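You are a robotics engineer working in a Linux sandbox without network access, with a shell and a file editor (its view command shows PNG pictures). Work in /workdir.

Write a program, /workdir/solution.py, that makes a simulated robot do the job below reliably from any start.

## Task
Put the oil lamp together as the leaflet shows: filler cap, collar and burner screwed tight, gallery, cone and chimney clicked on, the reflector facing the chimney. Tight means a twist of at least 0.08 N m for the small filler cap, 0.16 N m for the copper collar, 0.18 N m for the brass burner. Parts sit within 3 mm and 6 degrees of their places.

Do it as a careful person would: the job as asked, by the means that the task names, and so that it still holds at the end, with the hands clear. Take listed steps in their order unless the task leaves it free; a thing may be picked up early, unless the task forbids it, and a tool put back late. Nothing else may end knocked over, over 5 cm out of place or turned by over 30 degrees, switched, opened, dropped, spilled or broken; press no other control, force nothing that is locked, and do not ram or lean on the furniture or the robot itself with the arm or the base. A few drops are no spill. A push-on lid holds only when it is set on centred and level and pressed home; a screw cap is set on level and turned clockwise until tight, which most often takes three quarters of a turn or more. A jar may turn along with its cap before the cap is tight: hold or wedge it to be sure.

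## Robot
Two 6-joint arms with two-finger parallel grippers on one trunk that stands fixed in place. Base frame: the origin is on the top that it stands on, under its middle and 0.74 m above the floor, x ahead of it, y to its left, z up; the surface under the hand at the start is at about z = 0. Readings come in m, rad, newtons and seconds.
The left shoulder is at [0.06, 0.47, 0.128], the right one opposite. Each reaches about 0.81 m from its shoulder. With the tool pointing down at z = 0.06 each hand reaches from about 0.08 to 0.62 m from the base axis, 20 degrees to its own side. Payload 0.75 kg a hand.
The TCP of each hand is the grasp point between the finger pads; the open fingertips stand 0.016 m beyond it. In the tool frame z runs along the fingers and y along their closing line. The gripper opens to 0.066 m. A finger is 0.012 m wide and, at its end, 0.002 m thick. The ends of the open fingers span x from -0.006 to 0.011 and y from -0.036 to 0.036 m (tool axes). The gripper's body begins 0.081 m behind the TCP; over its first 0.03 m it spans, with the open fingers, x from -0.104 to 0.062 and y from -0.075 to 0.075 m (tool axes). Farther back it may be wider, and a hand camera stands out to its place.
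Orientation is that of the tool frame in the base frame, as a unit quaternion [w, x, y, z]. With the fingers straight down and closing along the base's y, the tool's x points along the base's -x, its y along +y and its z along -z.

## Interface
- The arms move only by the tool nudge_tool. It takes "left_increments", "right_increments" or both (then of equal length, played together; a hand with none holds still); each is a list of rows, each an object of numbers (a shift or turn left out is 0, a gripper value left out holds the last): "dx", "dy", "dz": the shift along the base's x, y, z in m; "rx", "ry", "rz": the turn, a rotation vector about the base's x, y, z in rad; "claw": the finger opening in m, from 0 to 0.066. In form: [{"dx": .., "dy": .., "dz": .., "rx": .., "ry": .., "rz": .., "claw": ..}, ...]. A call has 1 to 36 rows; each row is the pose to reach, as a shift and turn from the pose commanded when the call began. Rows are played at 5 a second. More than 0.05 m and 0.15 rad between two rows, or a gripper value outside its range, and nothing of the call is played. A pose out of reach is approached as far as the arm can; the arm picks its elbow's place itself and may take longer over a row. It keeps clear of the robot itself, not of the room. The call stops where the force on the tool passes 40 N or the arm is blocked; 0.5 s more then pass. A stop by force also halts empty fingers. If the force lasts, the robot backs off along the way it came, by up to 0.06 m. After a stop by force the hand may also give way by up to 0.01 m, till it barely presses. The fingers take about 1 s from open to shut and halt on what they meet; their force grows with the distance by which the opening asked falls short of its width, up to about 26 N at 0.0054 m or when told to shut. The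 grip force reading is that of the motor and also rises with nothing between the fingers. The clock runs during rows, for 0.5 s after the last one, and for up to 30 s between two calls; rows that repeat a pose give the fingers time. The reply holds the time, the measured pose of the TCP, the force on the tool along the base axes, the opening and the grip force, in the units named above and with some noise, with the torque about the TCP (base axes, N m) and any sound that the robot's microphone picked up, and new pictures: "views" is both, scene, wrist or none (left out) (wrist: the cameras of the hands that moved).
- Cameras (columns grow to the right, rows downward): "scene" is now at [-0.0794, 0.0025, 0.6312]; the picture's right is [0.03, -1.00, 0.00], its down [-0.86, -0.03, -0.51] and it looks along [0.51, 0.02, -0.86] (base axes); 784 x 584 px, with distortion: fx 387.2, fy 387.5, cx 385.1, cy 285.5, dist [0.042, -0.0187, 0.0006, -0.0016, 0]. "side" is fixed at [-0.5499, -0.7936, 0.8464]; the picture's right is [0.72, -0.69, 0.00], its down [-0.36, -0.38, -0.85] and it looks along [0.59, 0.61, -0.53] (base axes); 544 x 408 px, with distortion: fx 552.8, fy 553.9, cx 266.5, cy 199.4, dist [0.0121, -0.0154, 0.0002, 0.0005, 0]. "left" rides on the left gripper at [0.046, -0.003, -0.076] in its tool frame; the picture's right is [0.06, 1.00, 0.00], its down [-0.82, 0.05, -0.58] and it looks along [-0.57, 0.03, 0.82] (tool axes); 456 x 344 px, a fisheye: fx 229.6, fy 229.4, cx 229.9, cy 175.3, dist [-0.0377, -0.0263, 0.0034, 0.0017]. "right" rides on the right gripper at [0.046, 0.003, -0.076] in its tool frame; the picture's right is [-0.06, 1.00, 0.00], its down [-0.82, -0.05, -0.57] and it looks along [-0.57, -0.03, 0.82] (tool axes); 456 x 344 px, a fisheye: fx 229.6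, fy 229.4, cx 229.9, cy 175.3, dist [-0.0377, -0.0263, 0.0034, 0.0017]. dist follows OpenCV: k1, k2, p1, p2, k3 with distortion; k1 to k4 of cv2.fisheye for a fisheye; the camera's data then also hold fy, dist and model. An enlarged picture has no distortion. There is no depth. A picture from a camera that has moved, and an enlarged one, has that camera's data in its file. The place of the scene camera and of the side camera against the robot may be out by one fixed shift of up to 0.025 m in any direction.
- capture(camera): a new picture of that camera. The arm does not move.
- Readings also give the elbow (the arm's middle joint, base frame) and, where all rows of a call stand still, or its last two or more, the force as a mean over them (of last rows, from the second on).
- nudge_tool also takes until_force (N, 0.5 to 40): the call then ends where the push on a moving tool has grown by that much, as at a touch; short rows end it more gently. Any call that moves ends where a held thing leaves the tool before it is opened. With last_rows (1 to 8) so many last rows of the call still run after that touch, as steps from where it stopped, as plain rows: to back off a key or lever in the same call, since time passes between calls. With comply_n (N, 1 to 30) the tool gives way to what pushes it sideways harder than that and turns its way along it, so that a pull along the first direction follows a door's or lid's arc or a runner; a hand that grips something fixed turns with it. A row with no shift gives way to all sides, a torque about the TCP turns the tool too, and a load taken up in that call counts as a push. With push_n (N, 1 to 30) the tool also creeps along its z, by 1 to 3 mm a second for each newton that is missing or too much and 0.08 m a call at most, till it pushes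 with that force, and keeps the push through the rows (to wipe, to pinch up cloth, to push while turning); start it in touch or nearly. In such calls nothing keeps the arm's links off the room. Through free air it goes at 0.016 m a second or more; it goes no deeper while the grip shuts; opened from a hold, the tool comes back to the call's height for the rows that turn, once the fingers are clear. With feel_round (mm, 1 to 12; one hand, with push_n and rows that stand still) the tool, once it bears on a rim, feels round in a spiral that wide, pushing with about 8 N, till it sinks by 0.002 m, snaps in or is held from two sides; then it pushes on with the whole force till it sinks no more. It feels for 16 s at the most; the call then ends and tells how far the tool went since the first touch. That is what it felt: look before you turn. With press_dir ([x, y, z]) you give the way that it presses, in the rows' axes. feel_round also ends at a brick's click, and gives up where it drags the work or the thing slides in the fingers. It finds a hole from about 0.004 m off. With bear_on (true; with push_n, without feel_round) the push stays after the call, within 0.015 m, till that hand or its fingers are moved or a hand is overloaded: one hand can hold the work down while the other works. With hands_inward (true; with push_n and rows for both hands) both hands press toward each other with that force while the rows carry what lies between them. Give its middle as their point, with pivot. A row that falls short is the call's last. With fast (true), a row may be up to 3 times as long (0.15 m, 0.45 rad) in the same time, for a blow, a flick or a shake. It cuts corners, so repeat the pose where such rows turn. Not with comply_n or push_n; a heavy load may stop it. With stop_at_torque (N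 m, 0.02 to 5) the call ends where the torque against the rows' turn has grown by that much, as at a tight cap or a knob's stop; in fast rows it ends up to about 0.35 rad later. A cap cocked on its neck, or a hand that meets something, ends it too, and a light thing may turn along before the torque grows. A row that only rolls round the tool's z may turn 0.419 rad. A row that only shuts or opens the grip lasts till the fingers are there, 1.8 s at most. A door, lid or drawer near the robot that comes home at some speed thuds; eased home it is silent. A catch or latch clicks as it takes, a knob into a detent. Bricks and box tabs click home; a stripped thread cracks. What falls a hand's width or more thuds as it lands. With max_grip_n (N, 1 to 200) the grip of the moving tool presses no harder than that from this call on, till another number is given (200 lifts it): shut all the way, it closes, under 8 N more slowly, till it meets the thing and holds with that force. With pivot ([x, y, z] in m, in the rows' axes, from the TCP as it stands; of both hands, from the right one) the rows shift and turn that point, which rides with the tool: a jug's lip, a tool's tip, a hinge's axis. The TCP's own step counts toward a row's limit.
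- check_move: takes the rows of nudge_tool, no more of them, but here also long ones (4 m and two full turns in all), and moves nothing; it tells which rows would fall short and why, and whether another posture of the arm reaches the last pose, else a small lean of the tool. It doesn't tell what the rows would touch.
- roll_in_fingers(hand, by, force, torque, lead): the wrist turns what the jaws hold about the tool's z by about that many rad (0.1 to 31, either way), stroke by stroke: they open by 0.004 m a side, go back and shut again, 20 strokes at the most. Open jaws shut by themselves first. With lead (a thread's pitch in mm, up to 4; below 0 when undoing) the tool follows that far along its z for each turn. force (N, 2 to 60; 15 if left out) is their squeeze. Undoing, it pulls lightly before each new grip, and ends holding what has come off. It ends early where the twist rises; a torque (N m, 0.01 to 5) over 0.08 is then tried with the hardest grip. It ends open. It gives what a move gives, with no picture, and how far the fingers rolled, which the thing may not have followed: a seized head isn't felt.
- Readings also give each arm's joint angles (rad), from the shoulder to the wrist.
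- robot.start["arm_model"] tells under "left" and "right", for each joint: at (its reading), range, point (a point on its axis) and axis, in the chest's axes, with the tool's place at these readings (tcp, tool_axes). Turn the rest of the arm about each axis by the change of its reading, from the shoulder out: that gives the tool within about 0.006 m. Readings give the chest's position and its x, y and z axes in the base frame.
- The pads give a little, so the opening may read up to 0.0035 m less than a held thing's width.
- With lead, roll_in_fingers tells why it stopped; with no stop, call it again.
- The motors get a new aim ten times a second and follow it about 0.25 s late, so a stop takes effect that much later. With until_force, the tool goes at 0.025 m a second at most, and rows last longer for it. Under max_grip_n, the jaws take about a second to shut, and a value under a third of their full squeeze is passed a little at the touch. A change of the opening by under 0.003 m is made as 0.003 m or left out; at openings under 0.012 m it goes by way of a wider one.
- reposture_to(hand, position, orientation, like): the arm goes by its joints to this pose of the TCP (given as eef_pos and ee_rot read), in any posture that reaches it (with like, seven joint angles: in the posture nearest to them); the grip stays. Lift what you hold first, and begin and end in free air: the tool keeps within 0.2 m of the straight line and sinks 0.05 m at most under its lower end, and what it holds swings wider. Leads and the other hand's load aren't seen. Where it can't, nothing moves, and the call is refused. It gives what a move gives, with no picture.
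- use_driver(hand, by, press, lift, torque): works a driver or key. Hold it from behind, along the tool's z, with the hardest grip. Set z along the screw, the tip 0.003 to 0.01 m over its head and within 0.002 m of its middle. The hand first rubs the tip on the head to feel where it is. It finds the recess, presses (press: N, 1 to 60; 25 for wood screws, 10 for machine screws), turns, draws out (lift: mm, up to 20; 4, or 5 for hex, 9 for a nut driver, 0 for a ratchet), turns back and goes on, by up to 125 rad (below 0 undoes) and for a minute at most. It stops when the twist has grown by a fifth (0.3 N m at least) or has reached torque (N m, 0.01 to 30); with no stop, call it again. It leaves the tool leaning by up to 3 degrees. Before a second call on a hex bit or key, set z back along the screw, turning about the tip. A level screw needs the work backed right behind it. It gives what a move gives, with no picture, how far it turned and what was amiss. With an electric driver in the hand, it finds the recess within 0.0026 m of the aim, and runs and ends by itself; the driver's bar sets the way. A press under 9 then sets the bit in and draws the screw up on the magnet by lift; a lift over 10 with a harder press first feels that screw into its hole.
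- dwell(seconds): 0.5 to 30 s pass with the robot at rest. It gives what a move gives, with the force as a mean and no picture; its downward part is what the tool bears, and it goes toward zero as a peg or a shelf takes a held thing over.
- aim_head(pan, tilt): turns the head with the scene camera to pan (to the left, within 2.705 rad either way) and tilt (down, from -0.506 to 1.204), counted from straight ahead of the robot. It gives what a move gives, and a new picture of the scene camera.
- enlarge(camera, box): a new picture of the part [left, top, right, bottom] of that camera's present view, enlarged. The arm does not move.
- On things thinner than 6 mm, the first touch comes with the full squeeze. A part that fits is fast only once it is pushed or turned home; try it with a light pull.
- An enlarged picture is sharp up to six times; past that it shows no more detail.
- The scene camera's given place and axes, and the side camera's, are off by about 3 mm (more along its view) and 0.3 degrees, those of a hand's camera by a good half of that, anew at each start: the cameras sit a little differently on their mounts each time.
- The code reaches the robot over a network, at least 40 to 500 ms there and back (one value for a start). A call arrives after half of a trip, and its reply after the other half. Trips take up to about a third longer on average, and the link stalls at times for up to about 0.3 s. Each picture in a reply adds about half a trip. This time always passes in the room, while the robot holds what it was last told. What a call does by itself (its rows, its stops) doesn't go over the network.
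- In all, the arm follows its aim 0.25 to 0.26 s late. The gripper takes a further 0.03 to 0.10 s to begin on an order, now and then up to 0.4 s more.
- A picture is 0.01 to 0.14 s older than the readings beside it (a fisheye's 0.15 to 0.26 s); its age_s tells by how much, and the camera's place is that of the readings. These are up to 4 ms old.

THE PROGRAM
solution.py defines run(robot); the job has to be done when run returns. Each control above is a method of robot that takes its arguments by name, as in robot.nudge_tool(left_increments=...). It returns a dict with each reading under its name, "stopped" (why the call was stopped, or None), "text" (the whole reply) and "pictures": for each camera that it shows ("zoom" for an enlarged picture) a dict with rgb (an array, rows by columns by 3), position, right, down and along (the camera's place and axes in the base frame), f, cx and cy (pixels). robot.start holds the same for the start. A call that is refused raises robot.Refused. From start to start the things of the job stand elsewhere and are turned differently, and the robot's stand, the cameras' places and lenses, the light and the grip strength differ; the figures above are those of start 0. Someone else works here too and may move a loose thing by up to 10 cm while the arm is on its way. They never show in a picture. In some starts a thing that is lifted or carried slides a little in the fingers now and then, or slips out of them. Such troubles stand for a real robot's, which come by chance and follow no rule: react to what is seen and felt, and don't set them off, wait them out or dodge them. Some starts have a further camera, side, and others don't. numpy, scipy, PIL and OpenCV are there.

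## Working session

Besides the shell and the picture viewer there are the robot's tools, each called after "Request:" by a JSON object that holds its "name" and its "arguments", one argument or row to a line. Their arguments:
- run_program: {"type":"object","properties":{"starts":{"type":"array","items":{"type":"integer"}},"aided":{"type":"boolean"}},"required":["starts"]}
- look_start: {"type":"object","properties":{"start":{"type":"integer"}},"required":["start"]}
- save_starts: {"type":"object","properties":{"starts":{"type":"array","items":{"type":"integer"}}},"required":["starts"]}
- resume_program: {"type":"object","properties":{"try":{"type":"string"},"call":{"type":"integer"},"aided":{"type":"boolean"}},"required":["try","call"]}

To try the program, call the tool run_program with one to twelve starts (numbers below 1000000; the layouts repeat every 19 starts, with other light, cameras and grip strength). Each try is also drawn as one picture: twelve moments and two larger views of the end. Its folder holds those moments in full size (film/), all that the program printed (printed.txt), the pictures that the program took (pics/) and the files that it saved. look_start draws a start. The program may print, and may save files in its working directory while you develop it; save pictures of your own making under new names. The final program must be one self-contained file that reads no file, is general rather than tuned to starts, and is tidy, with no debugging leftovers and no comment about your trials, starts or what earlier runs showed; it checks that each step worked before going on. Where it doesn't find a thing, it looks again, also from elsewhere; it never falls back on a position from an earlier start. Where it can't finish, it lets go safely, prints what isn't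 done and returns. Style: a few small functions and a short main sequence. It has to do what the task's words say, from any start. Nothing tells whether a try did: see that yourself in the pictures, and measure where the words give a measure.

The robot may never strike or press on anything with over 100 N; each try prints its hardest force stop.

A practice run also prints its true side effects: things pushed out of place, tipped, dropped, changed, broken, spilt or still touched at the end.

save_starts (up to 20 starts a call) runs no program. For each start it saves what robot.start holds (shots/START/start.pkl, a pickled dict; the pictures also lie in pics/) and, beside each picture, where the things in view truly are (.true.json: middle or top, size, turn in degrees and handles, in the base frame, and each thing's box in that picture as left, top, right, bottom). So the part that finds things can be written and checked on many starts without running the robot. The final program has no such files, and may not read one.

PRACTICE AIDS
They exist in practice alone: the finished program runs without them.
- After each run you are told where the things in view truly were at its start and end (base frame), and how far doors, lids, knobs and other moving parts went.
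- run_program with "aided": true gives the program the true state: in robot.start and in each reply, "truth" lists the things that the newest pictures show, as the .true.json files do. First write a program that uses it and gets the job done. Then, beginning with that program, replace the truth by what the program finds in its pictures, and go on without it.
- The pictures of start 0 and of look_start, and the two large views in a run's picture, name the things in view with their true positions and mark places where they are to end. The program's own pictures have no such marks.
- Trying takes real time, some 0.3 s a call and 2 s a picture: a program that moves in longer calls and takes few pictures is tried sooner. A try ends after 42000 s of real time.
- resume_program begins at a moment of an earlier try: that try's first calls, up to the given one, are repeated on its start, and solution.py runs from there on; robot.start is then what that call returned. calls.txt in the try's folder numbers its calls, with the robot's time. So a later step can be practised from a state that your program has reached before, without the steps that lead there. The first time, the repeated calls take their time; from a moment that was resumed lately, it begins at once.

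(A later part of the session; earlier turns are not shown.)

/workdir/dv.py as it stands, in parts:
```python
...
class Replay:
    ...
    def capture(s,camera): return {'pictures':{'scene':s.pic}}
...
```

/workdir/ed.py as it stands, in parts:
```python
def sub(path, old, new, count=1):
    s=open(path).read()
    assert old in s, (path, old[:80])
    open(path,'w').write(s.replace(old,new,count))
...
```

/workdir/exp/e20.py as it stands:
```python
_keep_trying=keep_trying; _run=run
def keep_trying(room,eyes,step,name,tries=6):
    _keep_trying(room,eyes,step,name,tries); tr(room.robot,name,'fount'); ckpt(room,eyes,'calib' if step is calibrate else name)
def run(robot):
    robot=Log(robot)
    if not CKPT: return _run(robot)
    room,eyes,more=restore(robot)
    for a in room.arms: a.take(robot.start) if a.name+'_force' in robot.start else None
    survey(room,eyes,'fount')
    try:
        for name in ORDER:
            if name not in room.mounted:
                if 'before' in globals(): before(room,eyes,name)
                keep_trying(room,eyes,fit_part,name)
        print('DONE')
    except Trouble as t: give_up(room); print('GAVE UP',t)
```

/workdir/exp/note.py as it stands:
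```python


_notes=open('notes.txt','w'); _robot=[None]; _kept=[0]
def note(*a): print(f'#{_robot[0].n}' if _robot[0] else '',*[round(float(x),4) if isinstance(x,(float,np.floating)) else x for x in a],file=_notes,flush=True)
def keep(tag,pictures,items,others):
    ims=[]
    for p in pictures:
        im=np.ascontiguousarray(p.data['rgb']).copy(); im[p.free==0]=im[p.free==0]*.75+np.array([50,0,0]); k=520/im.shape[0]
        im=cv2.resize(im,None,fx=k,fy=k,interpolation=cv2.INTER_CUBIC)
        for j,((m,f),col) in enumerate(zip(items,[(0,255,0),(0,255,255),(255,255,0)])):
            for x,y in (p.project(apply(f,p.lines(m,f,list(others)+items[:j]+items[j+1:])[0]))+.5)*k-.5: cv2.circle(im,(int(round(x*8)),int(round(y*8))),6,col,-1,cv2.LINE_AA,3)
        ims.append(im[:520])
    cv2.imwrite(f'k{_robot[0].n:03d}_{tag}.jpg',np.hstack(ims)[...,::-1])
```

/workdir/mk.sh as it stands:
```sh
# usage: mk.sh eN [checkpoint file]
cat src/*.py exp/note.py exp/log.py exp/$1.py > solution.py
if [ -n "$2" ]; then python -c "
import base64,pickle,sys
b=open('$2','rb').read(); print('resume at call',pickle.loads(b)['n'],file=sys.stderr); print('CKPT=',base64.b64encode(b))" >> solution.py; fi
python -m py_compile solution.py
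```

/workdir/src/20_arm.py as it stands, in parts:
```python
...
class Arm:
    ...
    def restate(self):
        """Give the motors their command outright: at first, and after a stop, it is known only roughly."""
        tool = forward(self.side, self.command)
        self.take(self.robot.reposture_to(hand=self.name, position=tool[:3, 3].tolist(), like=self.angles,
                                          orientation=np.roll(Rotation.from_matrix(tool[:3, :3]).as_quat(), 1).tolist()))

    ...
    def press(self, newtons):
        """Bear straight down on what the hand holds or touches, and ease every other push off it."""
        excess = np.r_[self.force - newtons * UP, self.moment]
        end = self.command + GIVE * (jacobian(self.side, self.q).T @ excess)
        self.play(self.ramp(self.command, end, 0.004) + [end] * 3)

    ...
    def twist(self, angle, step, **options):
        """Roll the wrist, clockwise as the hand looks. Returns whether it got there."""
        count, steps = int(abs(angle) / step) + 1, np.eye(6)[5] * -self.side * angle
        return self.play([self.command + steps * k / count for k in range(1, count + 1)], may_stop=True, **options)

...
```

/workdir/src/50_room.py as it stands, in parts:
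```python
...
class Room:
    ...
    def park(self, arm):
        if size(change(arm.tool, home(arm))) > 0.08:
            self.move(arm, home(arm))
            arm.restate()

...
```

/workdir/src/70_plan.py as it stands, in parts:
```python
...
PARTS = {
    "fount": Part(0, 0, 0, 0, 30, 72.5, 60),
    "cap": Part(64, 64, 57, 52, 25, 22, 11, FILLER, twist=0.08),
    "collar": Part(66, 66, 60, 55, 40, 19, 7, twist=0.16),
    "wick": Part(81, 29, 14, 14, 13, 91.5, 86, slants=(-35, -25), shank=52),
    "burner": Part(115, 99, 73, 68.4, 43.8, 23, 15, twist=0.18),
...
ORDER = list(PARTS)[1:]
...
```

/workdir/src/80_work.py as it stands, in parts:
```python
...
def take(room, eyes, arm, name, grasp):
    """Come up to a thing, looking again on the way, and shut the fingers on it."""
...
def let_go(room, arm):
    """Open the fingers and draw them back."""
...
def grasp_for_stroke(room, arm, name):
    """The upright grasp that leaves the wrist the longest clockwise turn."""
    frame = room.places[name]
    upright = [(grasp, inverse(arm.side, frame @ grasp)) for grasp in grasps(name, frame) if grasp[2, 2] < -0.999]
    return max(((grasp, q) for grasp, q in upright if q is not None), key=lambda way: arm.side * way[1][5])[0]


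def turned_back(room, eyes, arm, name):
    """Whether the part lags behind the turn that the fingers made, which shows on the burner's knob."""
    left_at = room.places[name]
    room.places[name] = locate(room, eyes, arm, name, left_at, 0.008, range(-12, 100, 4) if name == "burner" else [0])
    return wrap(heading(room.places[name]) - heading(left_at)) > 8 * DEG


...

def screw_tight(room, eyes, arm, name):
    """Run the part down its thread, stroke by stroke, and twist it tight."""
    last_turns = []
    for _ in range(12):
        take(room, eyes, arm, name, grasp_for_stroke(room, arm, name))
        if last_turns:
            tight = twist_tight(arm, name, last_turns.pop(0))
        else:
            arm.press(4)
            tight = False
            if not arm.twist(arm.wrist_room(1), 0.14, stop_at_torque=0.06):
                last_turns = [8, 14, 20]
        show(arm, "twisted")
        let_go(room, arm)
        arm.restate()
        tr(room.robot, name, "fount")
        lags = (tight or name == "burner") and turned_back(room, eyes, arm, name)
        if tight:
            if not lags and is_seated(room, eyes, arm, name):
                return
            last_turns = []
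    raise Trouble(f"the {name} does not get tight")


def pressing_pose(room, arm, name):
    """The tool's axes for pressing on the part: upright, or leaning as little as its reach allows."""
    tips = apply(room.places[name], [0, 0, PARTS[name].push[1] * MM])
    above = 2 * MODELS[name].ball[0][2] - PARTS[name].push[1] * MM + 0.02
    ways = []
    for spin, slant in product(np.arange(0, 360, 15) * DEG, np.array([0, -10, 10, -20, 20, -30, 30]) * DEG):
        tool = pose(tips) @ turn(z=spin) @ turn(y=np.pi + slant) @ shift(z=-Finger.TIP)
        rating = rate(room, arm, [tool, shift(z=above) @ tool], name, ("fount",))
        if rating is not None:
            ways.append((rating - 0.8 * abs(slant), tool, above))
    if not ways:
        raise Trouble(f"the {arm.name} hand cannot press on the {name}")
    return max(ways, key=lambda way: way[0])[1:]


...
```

```bash
cd /workdir && sed -n 1,95p src/20_arm.py; cat exp/e34.py
```

```text
# ---------------------------------------------------------------- the arms

OPEN = 0.066
BACK_OFF = shift(z=-0.05)
SAG = np.array([0, 2.3, 2.3, 12, 5, 0]) * 1e-3           # rad of droop for each N m of load
DEAD_BAND = np.array([2.7, 12, 7, 3, 2.7, 5]) * 1e-3     # rad that a joint trails its command by friction
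RUN_UP = np.array([9, 36, 32, 9, 20, 12]) * 1e-3         # rad that surely take a joint through its friction
GIVE = np.array([12.5, 3.8, 3.7, 24, 13.5, 110]) * 1e-3  # rad that a joint yields to each N m


class Arm:
    """One arm. Its poses are true ones: the readings with the calibrated joint offsets added."""

    def __init__(self, robot, name):
        self.robot, self.name, self.side = robot, name, 1 if name == "left" else -1
        self.offsets = np.zeros(6)
        self.bias = np.zeros(6)          # what the commands have lately needed beyond the known droop
        self.way = np.zeros(6)           # the side from which each joint came at the last exact move
        self.trail = []                  # the postures of its last way through free air
        self.clicked = False             # whether a click has been heard since this was last cleared
        self.take(robot.start)
        self.command = self.aim_for(self.q)
        self.lens = robot.start["pictures"][name]
        self.mount = inv(self.tool) @ camera_frame(self.lens)
        self.load = None                 # the name of the held thing and its frame in the tool's

    def take(self, reply):
        self.reply = reply
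        self.angles = list(reply[self.name + "_joint angles"])
        angles = np.delete(self.angles, 2)
        miss = np.r_[reply[self.name + "_eef_pos"] - forward(self.side, angles)[:3, 3], 0, 0, 0]
        rows = jacobian(self.side, angles)[:3]
        self.read = angles + rows.T @ np.linalg.solve(rows @ rows.T + 0.01 * np.eye(3), miss[:3])
        self.opening = reply[self.name + "_opening"]
        self.force = np.array(reply.get(self.name + "_mean force", reply[self.name + "_force"]))
        self.moment = np.array(reply[self.name + "_moment"])
        self.clicked |= any(sound in str(reply.get("heard")) for sound in ("snap", "click"))

    @property
    def q(self):
        return self.read + self.offsets

    @property
    def tool(self):
        return forward(self.side, self.q)

    def aim_for(self, q):
        """The command that takes the joints to q, friction aside."""
        return q - self.offsets - SAG * gravity_load(self.side, q) + self.bias

    def play(self, commands, claw=None, may_stop=False, **options):
        """Send joint commands as rows. Returns whether all of them were played."""
        commands, done = list(commands), True
        while commands and done:
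            batch, commands = commands[:36], commands[36:]
            start = forward(self.side, self.command)
            rows = [dict(zip(("dx", "dy", "dz", "rx", "ry", "rz"), change(forward(self.side, q), start).tolist()))
                    for q in batch]
            if claw is not None:
                rows = [dict(row, claw=float(claw)) for row in rows]
            self.take(self.robot.nudge_tool(**{self.name + "_increments": rows}, **options))
            self.command = batch[-1]
            done = self.reply["stopped"] is None and not any("out of reach" in key for key in self.reply)
        if not done:
            self.command = self.read.copy()
            if "left the tool" in str(self.reply["stopped"]):
                self.load, may_stop = None, False
            if not may_stop:
                raise Trouble(f"the {self.name} hand was stopped: {self.reply['stopped'] or 'out of reach'}")
        return done

    def restate(self):
        """Give the motors their command outright: at first, and after a stop, it is known only roughly."""
        tool = forward(self.side, self.command)
        self.take(self.robot.reposture_to(hand=self.name, position=tool[:3, 3].tolist(), like=self.angles,
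                                          orientation=np.roll(Rotation.from_matrix(tool[:3, :3]).as_quat(), 1).tolist()))

    def ramp(self, start, end, step):
        """Joint commands from start to end, with the tool going step metres a row at most."""
        count = 1
        while True:
            path = [start + (end - start) * k / count for k in range(count + 1)]
            tools = [forward(self.side, q) for q in path]
            moves = np.array([change(b, a) for a, b in zip(tools, tools[1:])])
            need = max(np.linalg.norm(moves[:, :3], axis=1).max() / step, np.linalg.norm(moves[:, 3:], axis=1).max() / 0.14)
            if need <= 1:
                return path[1:]
            count = max(count + 1, int(count * need))

    def joints_for(self, tool):
        q = inverse(self.side, tool, margin=0.02)
        if q is None:
            raise Trouble(f"the {self.name} arm does not reach a pose")


def ease(arm,newtons):
    excess=np.r_[arm.force-newtons*UP,arm.moment[:2],0]
    d=GIVE*(jacobian(arm.side,arm.q).T@excess); d[5]=-d[0]*0
    arm.play([arm.command+.6*d]*2)
def mz(arm):
    m=[arm.moment[2]]
    for _ in range(2): arm.play([arm.command]); m.append(arm.moment[2])
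    return np.mean(m)
def probe(room,eyes,name,base):
    robot=room.robot
    room.places[name]=room.places['fount']@room.mounted.pop(name); room.set_on=name
    room.lamp=MODELS['fount']
    for n,f in room.mounted.items(): room.lamp=room.lamp.joined(MODELS[n],f)
    arm=room.nearer(room.places[name][:3,3]); step=np.eye(6)[5]*-arm.side; frame=room.places[name]
    up=[(g,inverse(arm.side,frame@g)) for g in grasps(name,frame) if g[2,2]<-.999]
    take(room,eyes,arm,name,min(((g,q) for g,q in up if q is not None),key=lambda w:abs(w[1][5]))[0])
    for _ in range(3): arm.press(12)
    q0=arm.angles[6]; y0=None
    for way,count in((-.05,20),(.04,36)):
        out=[]
        for k in range(count):
            m=mz(arm); robot.capture(camera=arm.name); T=robot.T; y=T[name]['yaw']-T[base]['yaw']; y0=y if y0 is None else y0
            out.append('%d:%.2f'%((y0-y+180)%360-180,m))
            if m>.6: break
            ease(arm,12); arm.play([arm.command+step*way]*2)
        print(name,'deg:Mz',' '.join(out),'wrist',-arm.side*(arm.angles[6]-q0)/DEG)
    let_go(room,arm); room.park(arm)
def run(robot):
    robot=Log(robot); room,eyes,more=restore(robot)
    for a in room.arms: a.take(robot.start) if a.name+'_force' in robot.start else None
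    survey(room,eyes,'fount')
    probe(room,eyes,'burner','fount'); probe(room,eyes,'cap','fount')
```

```bash
cd /workdir && grep -n "twist" src/*.py | cut -c1-170; grep -n -B22 -A16 '^PARTS' src/*.py | cut -c1-190; for s in 224 225 226 227 228 229 230 231 232 233; do echo -n "$s: "; awk '/CKPT wick/{f=1} f' runs/069_start$s/notes.txt | grep -E 'T burner|T fount|pressed|torque grew' | tail -9 | sed -E 's/.*T (burner|fount) \[.*\] (-?[0-9]+).*/\1=\2/; s/.*row ([0-9]+).*/r\1/; s/.*pressed.*F \[(.*)\] M \[(.*)\] op.*/F(\1)/' | tr '\n' ' '; echo; done
```

```text
src/20_arm.py:133:    def twist(self, angle, step, **options):
src/70_plan.py:19:    twist: float = 0.0           # N m that make it tight
src/70_plan.py:28:    "cap": Part(64, 64, 57, 52, 25, 22, 11, FILLER, twist=0.08),
src/70_plan.py:29:    "collar": Part(66, 66, 60, 55, 40, 19, 7, twist=0.16),
src/70_plan.py:31:    "burner": Part(115, 99, 73, 68.4, 43.8, 23, 15, twist=0.18),
src/80_work.py:262:def twist_tight(arm, name, newtons):
src/80_work.py:267:    arm.twist(0.7, 0.03, stop_at_torque=1.75 * PARTS[name].twist + 0.02 + backward)
src/80_work.py:272:    """Run the part down its thread, stroke by stroke, and twist it tight."""
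src/80_work.py:277:            tight = twist_tight(arm, name, last_turns.pop(0))
src/80_work.py:281:            if not arm.twist(arm.wrist_room(1), 0.14, stop_at_torque=0.06):
src/80_work.py:283:        show(arm, "twisted")
src/90_main.py:115:    if part.twist:
src/70_plan.py-4-
src/70_plan.py-5-@dataclass
src/70_plan.py-6-class Part:
src/70_plan.py-7-    """How a part is held and put on. Heights (mm) are those of its bottom on the lamp."""
src/70_plan.py-8-    top: float                   # where it is just clear of the lamp
src/70_plan.py-9-    gate: float                  # where it enters its narrow place
src/70_plan.py-10-    rest: float                  # where it comes to rest before it is screwed or clicked on
src/70_plan.py-11-    seat: float                  # where it ends
src/70_plan.py-12-    width: float                 # of the place where it is held
src/70_plan.py-13-    grasp: float                 # the TCP's height over its bottom
src/70_plan.py-14-    waist: float                 # the height at which it is taken where it has fallen over
src/70_plan.py-15-    over: np.ndarray = field(default_factory=lambda: np.eye(4))
src/70_plan.py-16-    slants: tuple = (0, -12, 12, -24, 24)    # degrees between the fingers and its axis that are worth trying
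src/70_plan.py-17-    spare: float = 22.0          # how much wider than it the fingers open
src/70_plan.py-18-    shank: float = 0.0           # the height on it of what enters the narrow place
src/70_plan.py-19-    twist: float = 0.0           # N m that make it tight
src/70_plan.py-20-    push: tuple = ()             # the opening and the fingertips' height for pressing it till it clicks
src/70_plan.py-21-
src/70_plan.py-22-    def at(self, height):
src/70_plan.py-23-        return self.over @ shift(z=height * MM)
src/70_plan.py-24-
src/70_plan.py-25-
src/70_plan.py:26:PARTS = {
src/70_plan.py-27-    "fount": Part(0, 0, 0, 0, 30, 72.5, 60),
src/70_plan.py-28-    "cap": Part(64, 64, 57, 52, 25, 22, 11, FILLER, twist=0.08),
src/70_plan.py-29-    "collar": Part(66, 66, 60, 55, 40, 19, 7, twist=0.16),
src/70_plan.py-30-    "wick": Part(81, 29, 14, 14, 13, 91.5, 86, slants=(-35, -25), shank=52),
src/70_plan.py-31-    "burner": Part(115, 99, 73, 68.4, 43.8, 23, 15, twist=0.18),
src/70_plan.py-32-    "gallery": Part(115, 102.5, 94, 92.5, 59.2, 18, 5, push=(30, 2.5)),
src/70_plan.py-33-    "cone": Part(115, 102.5, 96.5, 95, 32, 22, 11, spare=13, push=(16, 30.4)),
src/70_plan.py-34-    "chimney": Part(126, 105.5, 96.5, 95, 40, 134, 134, slants=(-65, -50, -30, 0, 30, 50, 65), push=(50, 103)),
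src/70_plan.py-35-    "reflector": Part(45.7, 45.7, 14.5, 14.5, 15.8, 72, 30, shift(y=0.0725), slants=(42, 55, 70)),
src/70_plan.py-36-}
src/70_plan.py-37-ORDER = list(PARTS)[1:]
src/70_plan.py-38-SLANTED = ("wick", "chimney", "reflector")
src/70_plan.py-39-HOVER = 0.025
src/70_plan.py-40-BEFORE_MAST = 1.65               # rad that an arm may swing inward and still be in front of the head's mast
src/70_plan.py-41-
src/70_plan.py-42-
224: F(0.01 0.5  7.61) r4 burner=45 fount=-55 #545 SEAT burner -0.1167 r22 burner=40 fount=-56 #574 CKPT burner 
225: fount=-45 F( 0.79  0.48 13.58) r6 burner=115 fount=-45 #570 SEAT burner 0.0982 burner=102 fount=-46 #598 CKPT burner 
226: F( 0.46 -0.86  8.53) r11 burner=110 fount=-59 #604 SEAT burner -0.0307 r16 burner=100 fount=-59 #636 CKPT burner 
227: F(0.61 0.16 6.57) r12 burner=-80 fount=-50 #565 SEAT burner -0.4279 r12 burner=-87 fount=-49 #594 CKPT burner 
228: F( 0.04  0.51 12.44) r4 burner=130 fount=-30 #570 SEAT burner 0.3341 r18 burner=129 fount=-31 #598 CKPT burner 
229: F( 0.26 -0.64 12.62) r7 burner=-60 fount=-50 #535 SEAT burner -0.2503 r15 burner=-73 fount=-53 #563 CKPT burner 
230: F( 0.24 -0.9  12.22) r5 burner=-89 fount=-49 #661 SEAT burner -0.0326 r19 burner=-93 fount=-50 #691 CKPT burner 
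231: F(-0.14 -0.7   9.59) r7 burner=-73 fount=-53 #517 SEAT burner -0.2688 r23 burner=-82 fount=-54 #545 CKPT burner 
232: F(-0.79  1.85  7.46) r4 burner=13 fount=-45 #601 SEAT burner 0.3828 r20 burner=9 fount=-46 #631 CKPT burner 
233: F( 0.58 -2.21 12.51) r5 burner=-134 fount=-42 #577 SEAT burner -0.2243 r22 burner=-138 fount=-42 #605 CKPT burner 
```

```bash
cd /workdir && for p in "fount cap" "cap collar"; do set -- $p; for s in 224 225 226 227 228 229 230 231 232 233; do echo -n "$s: "; awk "/CKPT $1/{f=1} /CKPT $2/{f=0} f" runs/069_start$s/notes.txt | grep -E "T $2|T fount|pressed|stopped" | tail -9 | sed -E 's/.*T (cap|collar|fount) \[.*\] (-?[0-9]+).*/\1=\2/; s/.*row ([0-9]+) \(.* hand\): (.{10}).*/r\1(\2)/; s/.*pressed.*F \[.* (.*)\] M \[.* (.+)\] op.*/F(\1,\2)/' | tr '\n' ' '; echo; done; done
```

```text
224: fount=-42 F(12.05, ) r11(the torque) cap=-122 fount=-41 #196 SEAT cap -1.33 r9(the torque) cap=-122 fount=-41 
225: fount=-41 F(14.72, ) r13(the torque) cap=-103 fount=-41 #195 SEAT cap -0.5369 r6(the torque) cap=-103 fount=-41 
226: fount=-44 F(7.36,-0.05) r15(the torque) cap=-124 fount=-44 #200 SEAT cap -0.8422 r10(the torque) cap=-124 fount=-44 
227: fount=-43 F(7.57,-0.01) r12(the torque) cap=145 fount=-43 #210 SEAT cap -0.4884 r11(the torque) cap=145 fount=-43 
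228: fount=-30 F(9.26, ) r16(the torque) cap=-46 fount=-30 #219 SEAT cap -0.6128 r19(the torque) cap=-46 fount=-30 
229: fount=-38 F(7.91, ) r9(the torque) cap=81 fount=-38 #190 SEAT cap -1.4455 r15(the torque) cap=81 fount=-38 
230: fount=-33 F(13.11,0.02) r9(the torque) cap=21 fount=-33 #219 SEAT cap -0.514 r6(the torque) cap=21 fount=-33 
231: fount=-42 F(13.27, ) r14(the torque) cap=-179 fount=-43 #185 SEAT cap -0.3515 r5(the torque) cap=-179 fount=-43 
232: fount=-38 F(10.54,0.05) r15(the torque) cap=97 fount=-38 #182 SEAT cap -0.868 r16(the torque) cap=97 fount=-38 
233: fount=-38 F(8.33,0.09) r12(the torque) cap=106 fount=-38 #190 SEAT cap -0.6326 r4(the torque) cap=106 fount=-38 
224: fount=-48 F(10.67,0.13) r15(the torque) collar=141 fount=-49 #335 SEAT collar 0.1572 r6(the torque) collar=141 fount=-49 
225: fount=-43 F(10.54,0.05) r17(the torque) collar=117 fount=-43 #371 SEAT collar 0.8323 r8(the torque) collar=117 fount=-43 
226: fount=-45 F(10.61, ) r20(the torque) collar=109 fount=-45 #347 SEAT collar 0.222 r22(the torque) collar=98 fount=-56 
227: fount=-47 F(9.08,0.05) r15(the torque) collar=25 fount=-47 #348 SEAT collar 0.2072 r6(the torque) collar=25 fount=-47 
228: fount=-30 F(14.82,-0.1 ) r23(the torque) collar=173 fount=-30 #363 SEAT collar 0.6387 r4(the torque) collar=173 fount=-30 
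229: fount=-46 F(14.02,0.15) r15(the torque) collar=15 fount=-46 #328 SEAT collar 0.0798 r6(the torque) collar=15 fount=-46 
230: collar=133 fount=-34 F(9.13,-0.01) r24(the torque) collar=112 fount=-34 #396 SEAT collar 0.0811 collar=105 fount=-42 
231: fount=-51 F(9.88,-0.01) r19(the torque) collar=69 fount=-51 #322 SEAT collar 0.7342 r11(the torque) collar=69 fount=-52 
232: fount=-43 F(9.39,-0.07) r22(the torque) collar=109 fount=-43 #316 SEAT collar 0.5176 r13(the torque) collar=109 fount=-43 
233: fount=-38 F(10.28,0.05) r18(the torque) collar=51 fount=-39 #329 SEAT collar 0.3142 r14(the torque) collar=51 fount=-39 
```

```bash
cd /workdir && cat > e1.py <<'EOF'
from ed import *
sub('src/80_work.py','''def pressing_pose(room, arm, name):''','''def nip_up(room, eyes, arm, name):
    """Give a tight part a last, harder twist, which takes it to the end of its thread."""
    take(room, eyes, arm, name, grasp_for_stroke(room, arm, name))
    arm.press(15)
    arm.twist(0.5, 0.03, stop_at_torque=3 * PARTS[name].twist + max(-float(arm.moment[2]), 0))
    let_go(room, arm)
    arm.restate()


def pressing_pose(room, arm, name):''')
sub('src/90_main.py','''        screw_tight(room, eyes, arm, name)
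''','''        screw_tight(room, eyes, arm, name)
        if name == "burner":
            nip_up(room, eyes, arm, name)
''')
EOF
cat ed.py; python e1.py; cat exp/e20.py > exp/e37.py; cat >> exp/e37.py <<'EOF'

ORDER[:]=ORDER[:4]
_nip=nip_up
def nip_up(room,eyes,arm,name):
    robot=room.robot
    def rel():
        room.park(arm); robot.capture(camera='scene'); return robot.T[name]['yaw']-robot.T['fount']['yaw']
    f0=robot.T['fount']['yaw']; a0=robot.T[name]['yaw']-f0
    _nip(room,eyes,arm,name); turned_back(room,eyes,arm,name)
    a=rel(); f1=robot.T['fount']['yaw']
    take(room,eyes,arm,name,grasp_for_stroke(room,arm,name)); arm.press(16); arm.press(16)
    done=arm.twist(.7,.03,stop_at_torque=3.6*PARTS[name].twist+max(-float(arm.moment[2]),0)); let_go(room,arm); arm.restate()
    with suppress(Trouble): turned_back(room,eyes,arm,name)
    print(name,'nip',(a0-a+180)%360-180,'still went',(a-rel()+180)%360-180,'nostop'*done,'fount went',f0-f1)
EOF
sh mk.sh e37 runs/069_start225/ck_wick.pkl; grep -n -A22 'def confirm' src/*.py | cut -c1-170
```

```text
def sub(path, old, new, count=1):
    s=open(path).read()
    assert old in s, (path, old[:80])
    open(path,'w').write(s.replace(old,new,count))
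def between(path, start, end, new):
    s=open(path).read(); a=s.index(start); b=s.index(end,a) if end else len(s)
    open(path,'w').write(s[:a]+new+s[b:])
src/60_survey.py:159:    def confirm(self, arm, name, guess):
src/60_survey.py-160-        """The frame in which a part is seen, straight or askew, at its place on the lamp or in the holder, or None."""
src/60_survey.py-161-        model, others = MODELS[name], self.room.things(name, "leaflet")
src/60_survey.py-162-        picture = self.close_up(arm, apply(guess, model.ball[0]), model.ball[1] + 0.02)
src/60_survey.py-163-        guesses = [guess @ turn(z=degrees * DEG) for degrees in (TURNS[name] if name == "burner" else [0])]
src/60_survey.py-164-        fit = best_fit(model, picture, guesses, 0.004, IN_PLACE, others)
src/60_survey.py-165-        if fit.match < 0.6:
src/60_survey.py-166-            raised = pose(guess[:3, 3] + 0.004 * UP, fit.frame[:3, :3])
src/60_survey.py-167-            tilted = [raised @ turn(0.2 * np.cos(angle), 0.2 * np.sin(angle)) for angle in np.arange(8) * np.pi / 4]
src/60_survey.py-168-            askew = best_fit(model, picture, tilted, 0.004, ASKEW, others, level=False)
src/60_survey.py-169-            note("askew", fit.match, askew.match)
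src/60_survey.py-170-            fit = askew if askew.match > max(fit.match + 0.15, 0.55) else fit
src/60_survey.py-171-        note("in place", name, fit.match, change(fit.frame, guess) * [1e3, 1e3, 1e3, 57, 57, 57])
src/60_survey.py-172-        keep("confirm", [picture], [(model, fit.frame)], others)
src/60_survey.py-173-        return fit.frame if fit.match > 0.45 else None
src/60_survey.py-174-
src/60_survey.py-175-    def find(self, arm, picture, name):
src/60_survey.py-176-        """The frame of a thing in one camera's view, or None."""
src/60_survey.py-177-        room = self.room
src/60_survey.py-178-        if name in IN_HOLDER:
src/60_survey.py-179-            socket = room.places["holder"] @ IN_HOLDER[name] if "holder" in room.places else None
src/60_survey.py-180-            if name not in room.upset:
src/60_survey.py-181-                return socketresume at call 460
```

Request:
{"name": "resume_program", "arguments": {
  "try": "069_start225",
  "call": 460,
  "aided": true
}}

```text
start 225: the program ran to its end; ended at 1388 s after 225 calls; force stops 0; side effects: none; picture: runs/070_start225/film.png
truly, at the start (base frame, m): lamp fount middle [0.195, -0.048, 0.033], turned -44.0 degrees; lamp wick middle [0.292, 0.394, 0.056], turned -123.0 degrees; tin reflector middle [0.246, 0.335, 0.097], turned -123.0 degrees; small filler cap middle [0.005, 0.293, 0.01], turned -122.0 degrees; copper collar middle [0.242, 0.198, 0.013], turned 140.0 degrees; brass burner middle [0.366, 0.067, 0.017], turned 141.0 degrees; pronged gallery middle [0.385, -0.219, 0.007], turned 115.0 degrees; flame cone middle [0.05, 0.168, 0.016], turned 131.0 degrees; glass chimney middle [0.132, -0.272, 0.034], turned -157.0 degrees; leaflet middle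 [0.537, 0.055, 0.133], turned -88.0 degrees; wick holder middle [0.267, 0.355, 0.023], turned -123.0 degrees
truly, at the end (base frame, m): lamp fount middle [0.196, -0.026, 0.033], turned -45.0 degrees; lamp wick middle [0.192, -0.029, 0.064], turned -27.0 degrees; tin reflector middle [0.246, 0.336, 0.097], turned -123.0 degrees; small filler cap middle [0.148, -0.003, 0.062], turned -106.0 degrees; copper collar middle [0.193, -0.029, 0.068], turned 115.0 degrees; brass burner middle [0.193, -0.023, 0.085], turned 85.0 degrees; pronged gallery middle [0.385, -0.219, 0.007], turned 115.0 degrees; flame cone middle [0.05, 0.168, 0.016], turned 131.0 degrees; glass chimney middle [0.132, -0.272, 0.034], turned -157.0 degrees; wick holder middle [0.267, 0.355, 0.023], turned -123.0 degrees; leaflet middle [0.43, -0.731, 0.133], turned 0.0 degrees
burner: the burner is not where it was
burner nip 8.0 still went 2.0  fount went 0.0
DONE
```

```bash
cd /workdir && grep -E 'T burner|T fount|pressed|stopped|TROUBLE' runs/070_start225/notes.txt | cut -c1-140; sh mk.sh e37
```

```text
#505    T burner [0.191, -0.022, 0.09] 122.0 0 
#505    T fount [0.197, -0.024, 0.033] -42.0 0 
#520    T burner [0.189, -0.032, 0.089] -140.0 0 
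#520    T fount [0.196, -0.025, 0.033] -43.0 0 
#536    T burner [0.191, -0.034, 0.088] -111.0 0 
#536    T fount [0.196, -0.025, 0.033] -43.0 0 
#552    T burner [0.195, -0.035, 0.086] -76.0 0 
#552    T fount [0.196, -0.025, 0.033] -43.0 0 
#563 !! {'stopped': 'stopped in row 24 (right hand): the torque grew by the amount asked; the commanded pose is now the measured
#567    T burner [0.191, -0.023, 0.086] 109.0 0 
#567    T fount [0.196, -0.026, 0.033] -44.0 0 
#576 pressed p [195.64 -30.04  89.75] F [-0.47 -0.69  6.84] M [ 0.13 -0.04 -0.03] op 0.0429 q6 -1.422
#577 !! {'stopped': 'stopped in row 5 (right hand): the torque grew by the amount asked; the commanded pose is now the measured 
#581    T burner [0.192, -0.023, 0.086] 105.0 0 
#581    T fount [0.196, -0.026, 0.033] -44.0 0 
#583 SEAT burner 0.4902
#595 !! {'stopped': 'stopped in row 17 (right hand): the torque grew by the amount asked; the commanded pose is now the measured
#600 TROUBLE burner the burner is not where it was
#623 !! {'stopped': 'stopped in row 2 (right hand): the torque grew by the amount asked; the commanded pose is now the measured 
#627    T burner [0.192, -0.023, 0.085] 99.0 0 
#627    T fount [0.196, -0.026, 0.033] -44.0 0 
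#636 pressed p [196.65 -29.99  88.26] F [0.15 1.65 9.17] M [-0.12 -0.05  0.02] op 0.0416 q6 -2.829
#637 !! {'stopped': 'stopped in row 5 (right hand): the torque grew by the amount asked; the commanded pose is now the measured 
#641    T burner [0.192, -0.023, 0.085] 95.0 0 
#641    T fount [0.196, -0.026, 0.033] -45.0 0 
#643 SEAT burner -0.5138
#652 !! {'stopped': 'stopped in row 12 (right hand): the torque grew by the amount asked; the commanded pose is now the measured
#670 !! {'stopped': 'stopped in row 18 (right hand): the torque grew by the amount asked; the commanded pose is now the measured
#685    T burner [0.193, -0.023, 0.085] 85.0 0 
#685    T fount [0.196, -0.026, 0.033] -45.0 0 
#685 CKPT burner
```

Request:
{"name": "run_program", "arguments": {
  "starts": [234,235,236,237,238,239],
  "aided": true
}}

```text
start 234: the program ran to its end; ended at 1494 s after 613 calls; force stops 0; side effects: none; picture: runs/071_start234/film.png
truly, at the start (base frame, m): lamp fount middle [0.233, 0.065, 0.033], turned 15.0 degrees; lamp wick middle [0.346, 0.35, 0.056], turned -96.0 degrees; tin reflector middle [0.332, 0.277, 0.097], turned -96.0 degrees; small filler cap middle [0.084, 0.061, 0.01], turned -68.0 degrees; copper collar middle [0.08, 0.236, 0.013], turned 4.0 degrees; brass burner middle [0.12, -0.168, 0.017], turned -132.0 degrees; pronged gallery middle [0.223, -0.139, 0.007], turned -116.0 degrees; flame cone middle [0.312, -0.082, 0.016], turned 87.0 degrees; glass chimney middle [0.33, -0.318, 0.034], turned -85.0 degrees; wick holder middle [0.341, 0.304, 0.023], turned -96.0 degrees; leaflet middle [0.514, -0.014, 0.133], turned -82.0 degrees
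truly, at the end (base frame, m): lamp fount middle [0.228, 0.03, 0.033], turned -38.0 degrees; lamp wick middle [0.224, 0.027, 0.064], turned -78.0 degrees; tin reflector middle [0.331, 0.277, 0.097], turned -96.0 degrees; small filler cap middle [0.177, 0.047, 0.062], turned 175.0 degrees; copper collar middle [0.225, 0.027, 0.068], turned 27.0 degrees; brass burner middle [0.219, 0.026, 0.086], turned -167.0 degrees; pronged gallery middle [0.223, -0.139, 0.007], turned -116.0 degrees; flame cone middle [0.312, -0.082, 0.016], turned 87.0 degrees; glass chimney middle [0.33, -0.318, 0.034], turned -85.0 degrees; wick holder middle [0.341, 0.304, 0.023], turned -96.0 degrees; leaflet middle [0.48, -0.781, 0.133], turned 0.0 degrees
burner: the burner is not where it was
burner nip 1.0 still went 4.0  fount went 0.0
The lamp is put together.

start 235: the program ran to its end; ended at 1165 s after 559 calls; force stops 0; side effects: none; picture: runs/071_start235/film.png
truly, at the start (base frame, m): lamp fount middle [0.36, 0.0, 0.033], turned 23.0 degrees; lamp wick middle [0.301, 0.274, 0.056], turned -95.0 degrees; tin reflector middle [0.288, 0.201, 0.097], turned -95.0 degrees; small filler cap middle [0.221, 0.355, 0.01], turned 170.0 degrees; copper collar middle [0.462, 0.319, 0.013], turned -49.0 degrees; brass burner middle [0.249, -0.163, 0.017], turned -102.0 degrees; pronged gallery middle [0.18, -0.026, 0.007], turned 70.0 degrees; flame cone middle [0.467, -0.14, 0.016], turned 102.0 degrees; glass chimney middle [0.252, -0.273, 0.034], turned -162.0 degrees; wick holder middle [0.297, 0.228, 0.023], turned -95.0 degrees; leaflet middle [0.628, 0.079, 0.133], turned -86.0 degrees
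truly, at the end (base frame, m): lamp fount middle [0.314, -0.006, 0.033], turned -35.0 degrees; lamp wick middle [0.312, -0.009, 0.063], turned -4.0 degrees; tin reflector middle [0.287, 0.201, 0.097], turned -94.0 degrees; small filler cap middle [0.263, 0.007, 0.062], turned 91.0 degrees; copper collar middle [0.312, -0.01, 0.068], turned -126.0 degrees; brass burner middle [0.307, -0.014, 0.085], turned -136.0 degrees; pronged gallery middle [0.18, -0.026, 0.007], turned 70.0 degrees; flame cone middle [0.467, -0.14, 0.016], turned 102.0 degrees; glass chimney middle [0.252, -0.273, 0.034], turned -162.0 degrees; wick holder middle [0.297, 0.228, 0.023], turned -94.0 degrees; leaflet middle [0.53, -0.731, 0.133], turned 0.0 degrees
burner nip 10.0 still went 0.0  fount went 0.0
The lamp is put together.

start 236: the program ran to its end; ended at 1185 s after 575 calls; force stops 0; side effects: none; picture: runs/071_start236/film.png
truly, at the start (base frame, m): lamp fount middle [0.295, -0.066, 0.033], turned -74.0 degrees; lamp wick middle [0.289, 0.192, 0.056], turned -84.0 degrees; tin reflector middle [0.29, 0.118, 0.097], turned -84.0 degrees; small filler cap middle [0.183, 0.336, 0.01], turned 61.0 degrees; copper collar middle [0.3, 0.283, 0.013], turned 80.0 degrees; brass burner middle [0.047, -0.118, 0.017], turned 143.0 degrees; pronged gallery middle [0.177, -0.369, 0.007], turned 45.0 degrees; flame cone middle [0.122, -0.157, 0.016], turned 11.0 degrees; glass chimney middle [0.352, -0.343, 0.034], turned -78.0 degrees; leaflet middle [0.566, -0.103, 0.133], turned -98.0 degrees; wick holder middle [0.294, 0.146, 0.023], turned -84.0 degrees
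truly, at the end (base frame, m): lamp fount middle [0.184, -0.033, 0.033], turned -38.0 degrees; lamp wick middle [0.181, -0.036, 0.064], turned -19.0 degrees; tin reflector middle [0.29, 0.118, 0.097], turned -84.0 degrees; small filler cap middle [0.133, -0.017, 0.062], turned 23.0 degrees; copper collar middle [0.181, -0.037, 0.068], turned -59.0 degrees; brass burner middle [0.179, -0.042, 0.086], turned -109.0 degrees; pronged gallery middle [0.177, -0.369, 0.007], turned 45.0 degrees; flame cone middle [0.122, -0.157, 0.016], turned 11.0 degrees; glass chimney middle [0.352, -0.343, 0.034], turned -78.0 degrees; leaflet middle [0.48, -0.831, 0.133], turned 0.0 degrees
burner nip 7.0 still went 5.0  fount went 0.0
The lamp is put together.

start 237: the program ran to its end; ended at 1239 s after 520 calls; force stops 0; side effects: none; picture: runs/071_start237/film.png
truly, at the start (base frame, m): lamp fount middle [0.334, 0.103, 0.033], turned -48.0 degrees; lamp wick middle [0.39, 0.365, 0.056], turned -73.0 degrees; tin reflector middle [0.404, 0.292, 0.097], turned -73.0 degrees; small filler cap middle [0.112, 0.175, 0.01], turned -64.0 degrees; copper collar middle [0.079, 0.264, 0.013], turned -71.0 degrees; brass burner middle [0.391, -0.109, 0.017], turned 27.0 degrees; pronged gallery middle [0.22, -0.064, 0.007], turned 153.0 degrees; flame cone middle [0.246, -0.17, 0.016], turned -2.0 degrees; glass chimney middle [0.358, -0.26, 0.034], turned 124.0 degrees; wick holder middle [0.403, 0.321, 0.023], turned -73.0 degrees; leaflet middle [0.602, -0.006, 0.133], turned -96.0 degrees
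truly, at the end (base frame, m): lamp fount middle [0.149, 0.05, 0.033], turned -74.0 degrees; lamp wick middle [0.144, 0.049, 0.064], turned -94.0 degrees; tin reflector middle [0.404, 0.292, 0.097], turned -73.0 degrees; small filler cap middle [0.117, 0.093, 0.062], turned -98.0 degrees; copper collar middle [0.144, 0.048, 0.068], turned -86.0 degrees; brass burner middle [0.149, 0.053, 0.085], turned 43.0 degrees; pronged gallery middle [0.22, -0.064, 0.007], turned 153.0 degrees; flame cone middle [0.246, -0.17, 0.016], turned -2.0 degrees; glass chimney middle [0.358, -0.26, 0.034], turned 124.0 degrees; wick holder middle [0.403, 0.321, 0.023], turned -73.0 degrees; leaflet middle [0.53, -0.731, 0.133], turned 0.0 degrees
burner nip 2.0 still went 0.0  fount went 0.0
The lamp is put together.

start 238: the program ran to its end; ended at 1278 s after 669 calls; force stops 0; side effects: none; picture: runs/071_start238/film.png
truly, at the start (base frame, m): lamp fount middle [0.247, 0.004, 0.033], turned -60.0 degrees; lamp wick middle [0.298, 0.302, 0.056], turned -100.0 degrees; tin reflector middle [0.278, 0.23, 0.097], turned -100.0 degrees; small filler cap middle [0.054, 0.309, 0.01], turned 0.0 degrees; copper collar middle [0.111, 0.171, 0.013], turned 125.0 degrees; brass burner middle [0.079, -0.183, 0.017], turned -37.0 degrees; pronged gallery middle [0.181, -0.177, 0.007], turned 125.0 degrees; flame cone middle [0.151, -0.294, 0.016], turned 128.0 degrees; glass chimney middle [0.354, -0.219, 0.031], turned -108.0 degrees; leaflet middle [0.497, 0.129, 0.133], turned -101.0 degrees; wick holder middle [0.29, 0.256, 0.023], turned -100.0 degrees
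truly, at the end (base frame, m): lamp fount middle [0.239, 0.008, 0.033], turned -31.0 degrees; lamp wick middle [0.237, 0.004, 0.064], turned -11.0 degrees; tin reflector middle [0.278, 0.23, 0.097], turned -100.0 degrees; small filler cap middle [0.186, 0.018, 0.062], turned -7.0 degrees; copper collar middle [0.237, 0.004, 0.068], turned 155.0 degrees; brass burner middle [0.237, -0.002, 0.086], turned -89.0 degrees; pronged gallery middle [0.181, -0.177, 0.007], turned 125.0 degrees; flame cone middle [0.151, -0.294, 0.016], turned 128.0 degrees; glass chimney middle [0.354, -0.219, 0.031], turned -108.0 degrees; wick holder middle [0.289, 0.256, 0.023], turned -100.0 degrees; leaflet middle [0.48, -0.781, 0.133], turned 0.0 degrees
burner: the burner is not where it was
burner: the left arm does not reach a pose
burner nip 2.0 still went 1.0  fount went 0.0
The lamp is put together.

start 239: the program ran to its end; ended at 1273 s after 561 calls; force stops 0; side effects: none; picture: runs/071_start239/film.png
truly, at the start (base frame, m): lamp fount middle [0.26, -0.036, 0.033], turned -40.0 degrees; lamp wick middle [0.281, 0.294, 0.056], turned -90.0 degrees; tin reflector middle [0.274, 0.22, 0.097], turned -90.0 degrees; small filler cap middle [0.129, 0.054, 0.01], turned -78.0 degrees; copper collar middle [0.181, 0.237, 0.013], turned 47.0 degrees; brass burner middle [0.248, -0.224, 0.017], turned 128.0 degrees; pronged gallery middle [0.126, -0.332, 0.007], turned -157.0 degrees; flame cone middle [0.113, -0.089, 0.016], turned 127.0 degrees; glass chimney middle [0.408, -0.323, 0.031], turned -92.0 degrees; leaflet middle [0.565, 0.062, 0.133], turned -72.0 degrees; wick holder middle [0.281, 0.248, 0.023], turned -90.0 degrees
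truly, at the end (base frame, m): lamp fount middle [0.253, -0.012, 0.033], turned -46.0 degrees; lamp wick middle [0.249, -0.015, 0.063], turned -67.0 degrees; tin reflector middle [0.273, 0.221, 0.097], turned -90.0 degrees; small filler cap middle [0.205, 0.012, 0.062], turned -63.0 degrees; copper collar middle [0.249, -0.015, 0.068], turned 138.0 degrees; brass burner middle [0.249, -0.009, 0.085], turned 95.0 degrees; pronged gallery middle [0.126, -0.332, 0.007], turned -157.0 degrees; flame cone middle [0.113, -0.089, 0.016], turned 127.0 degrees; glass chimney middle [0.408, -0.323, 0.031], turned -92.0 degrees; wick holder middle [0.28, 0.248, 0.023], turned -90.0 degrees
burner nip 5.0 still went 5.0  fount went 0.0
The lamp is put together.
```

```bash
cd /workdir && sed -n 1,72p src/35_models.py | cut -c1-200; grep -n -A22 'class Finger' src/*.py | cut -c1-170; awk '/CKPT wick/{f=1} f' runs/069_start225/notes.txt | grep -E 'T burner' | head -3; grep -E 'T burner' runs/070_start225/notes.txt | head -2
```

```text
# ---------------------------------------------------------------- the things

FILLER = shift(-0.0504, -0.0141)
MODELS = {
    "fount": Model(
        Lathe([(0, 0.6), (69, 0.6), (69, 4.7), (66.2, 6.9), (66.2, 38), (62.3, 46.9), (15, 53), (15, 66), (11, 66),
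               (11, 10), (0, 10)], {2, 5, 7, 8}),
        Lathe([(0, 48), (8, 48), (8, 64), (5.9, 64), (5.9, 49), (0, 49)], {2, 3}, FILLER),
        Box((-13, 13), (62, 78.1), (8.1, 45.7)), Box((-8.7, 8.7), (69.7, 75.3), (45.7, 45.7))),
    "cap": Model(Lathe([(0, 13), (8.4, 13), (8.4, 0), (12.2, 0), (12.5, 1.2), (12.5, 19), (11.1, 20.4), (0, 20.4)],
                       {2, 3, 6})),
    "collar": Model(Lathe([(8.5, 20), (8.5, 11.2), (15.5, 11.2), (15.5, 0), (19.7, 0), (20, 1.4), (20, 12.3), (19.1, 13.3),
                           (13, 13.3), (13, 25.2), (12.2, 26), (8.5, 26), (8.5, 20)], {1, 3, 4, 7, 8, 10, 11})),
    "wick": Model(Lathe([(0, 0), (5, 0), (5, 52), (6.6, 52), (7.9, 54), (7.9, 67), (11, 67), (11, 69), (6.5, 69),
                         (6.5, 94), (5, 95.5), (5, 101), (0, 101)], {3, 7, 8, 11})),
    "burner": Model(
        Lathe([(7.15, 20), (7.15, 14.6), (13.4, 14.6), (13.4, 0), (16.6, 0), (21.9, 5.7), (21.9, 23), (21.2, 24), (10.9, 24),
               (10.9, 33), (10, 34), (7.15, 34), (7.15, 20)], {1, 3, 4, 5, 7, 8, 10, 11}),
        Lathe([(0, 22), (1.2, 22), (1.2, 32.2), (5.9, 32.2), (5.9, 34.2), (0, 34.2)], {3, 4},
              shift(z=0.016) @ turn(y=np.pi / 2))),
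    "gallery": Model(Lathe([(11.5, 1), (11.5, 0), (28, 0), (28, 2.5), (29.5, 9.5), (26.9, 9.5), (26.9, 2.5), (11.5, 2.5),
                            (11.5, 1)], {1, 2, 4, 5, 7})),
    "cone": Model(Lathe([(0, 0), (16, 0), (16, 19.5), (14.4, 25), (10.3, 29), (7, 31), (6.4, 31), (6.4, 1), (0, 1)],
                        {6})),
    "chimney": Model(Lathe([(0, 0), (24.6, 0), (25, 8), (25.5, 16), (28.2, 24), (31.1, 32), (34.3, 40), (36, 48),
                            (36.9, 56), (35.8, 66), (33.1, 78), (28.3, 92), (23.5, 108), (20.1, 128), (19.8, 150),
                            (17.5, 150), (17.5, 140), (0, 140)], {1, 14, 15})),
    "reflector": Model(
        Box((-7.9, 7.9), (-1.8, 1.8), (0, 110)),
        Lathe([(0, 1.1), (18, 2.2), (35, 5.2), (49.9, 9.5), (49.9, 10.3), (0, 3)], {3, 4},
              shift(z=0.1345) @ turn(x=np.pi / 2))),
    "holder": Model(Box((-77.5, 77.5), (-36, 36), (0, 5)), Box((-60.3, -32), (-14, 14), (5, 45)),
                    Box((10.6, 45.2), (-13.4, 13.4), (5, 31))),
    "leaflet": Model(Box((-212, 212), (0, 304), (-3, 0), turn(x=60 * DEG)), Box((-212, 212), (0, 190), (0, 3)),
                     Box((-212, 212), (120, 190), (0, 200))),
}
STEM = Model(Box((-6, 6), (-1, 1), (5, 75)))
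IN_HOLDER = {"wick": shift(-0.0462, 0, 0.005), "reflector": shift(0.0279, 0, 0.005) @ turn(x=1.7 * DEG)}


def lying(name, tip, spin=0, prongs=0.0):
    """The frame of a part that is spun about its axis, tipped over and laid on the table, its middle over the origin."""
    model, turned = MODELS[name], turn(y=tip * DEG) @ turn(z=spin * DEG)
    middle = apply(turned, [0, 0, model.ball[0][2]])
    return shift(-middle[0], -middle[1], prongs - apply(turned, model.skin)[:, 2].min()) @ turned


FALLEN = {name: [lying(name, *angles) for angles in ways] for name, ways in {
    "cap": [(90,), (180,)], "collar": [(90,), (118.5,), (180,)], "gallery": [(180, 0, 3.5 * MM)], "cone": [(90,)],
    "burner": [(90, 59), (90, -59), (135, 45), (135, -45), (180,)], "wick": [(85,), (100,)],
    "reflector": [(95, -90), (90, 90)]}.items()}

MAST = Model(Lathe([(0, 0), (56, 0), (56, 30), (50, 60), (42, 120), (0, 120)]),
             Lathe([(0, 0), (32, 0), (32, 450), (0, 450)], at=shift(z=0.1) @ turn(y=-17.5 * DEG)))
PLINTH = Model(Lathe([(0, 0), (110, 0), (110, 20), (80, 80), (60, 80), (60, 160), (0, 160)]),
               Box((-220, 0), (-55, 55), (0, 75)))
UPPER_LINK = Model(Box((-65, 30), (-45, 45), (-20, 330)))
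FORE_LINK = Model(Box((-32, 32), (-40, 40), (-30, 325)))
PALM = Model(Box((-30, 30), (-76, 76), (-95, -70)), Box((36, 60), (-12, 12), (-88, -64)),
             Box((-110, -30), (-32, 32), (-135, -88)), Box((-32, 25), (-36, 36), (-200, -95)))
WHOLE_HAND = PALM.joined(Model(Box((-31, 31), (-64, 64), (-70, 16))), np.eye(4))


def fingers(opening, widest=None):
    """Both fingers, with all that they sweep from this opening to the widest."""
    return Model(*(Finger(way, opening, widest or opening) for way in (1, -1)))


def hand(opening, widest=None):
    return PALM.joined(fingers(opening, widest), np.eye(4))
src/30_shapes.py:84:class Finger:
src/30_shapes.py-85-    """A wedge in the tool's frame that widens and thickens away from its tip."""
src/30_shapes.py-86-    TIP, frame = 0.016, np.eye(4)
src/30_shapes.py-87-
src/30_shapes.py-88-    def __init__(self, way, opening, widest):
src/30_shapes.py-89-        self.way, self.inner, self.outer = way, opening / 2, widest / 2 + 0.002
src/30_shapes.py-90-
src/30_shapes.py-91-    def section(self, z):
src/30_shapes.py-92-        """Half of its width, and the place of its outer face."""
src/30_shapes.py-93-        back = np.clip((self.TIP - z) / 0.061, 0, 1)
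src/30_shapes.py-94-        return 0.006 + 0.025 * back, self.outer + 0.028 * back
src/30_shapes.py-95-
src/30_shapes.py-96-    def distance(self, points):
src/30_shapes.py-97-        x, y, z = np.abs(points[..., 0]), self.way * points[..., 1], points[..., 2]
src/30_shapes.py-98-        half, outer = self.section(z)
src/30_shapes.py-99-        return np.max([x - half, self.inner - y, y - outer, z - self.TIP, -0.07 - z], 0)
src/30_shapes.py-100-
src/30_shapes.py-101-    def skin(self):
src/30_shapes.py-102-        heights = np.array([16, 9, 0, -10, -21, -33, -45, -58, -70]) * MM
src/30_shapes.py-103-        return np.array([(share * half, self.way * y, z) for z, half, outer in zip(heights, *self.section(heights))
src/30_shapes.py-104-                         for share in (-1, -0.5, 0, 0.5, 1) for y in (self.inner, outer)])
src/30_shapes.py-105-
src/30_shapes.py-106-
#491    T burner [0.191, -0.022, 0.09] 118.0 0 
#506    T burner [0.189, -0.031, 0.089] -141.0 0 
#522    T burner [0.191, -0.034, 0.088] -117.0 0 
#505    T burner [0.191, -0.022, 0.09] 122.0 0 
#520    T burner [0.189, -0.032, 0.089] -140.0 0 
```

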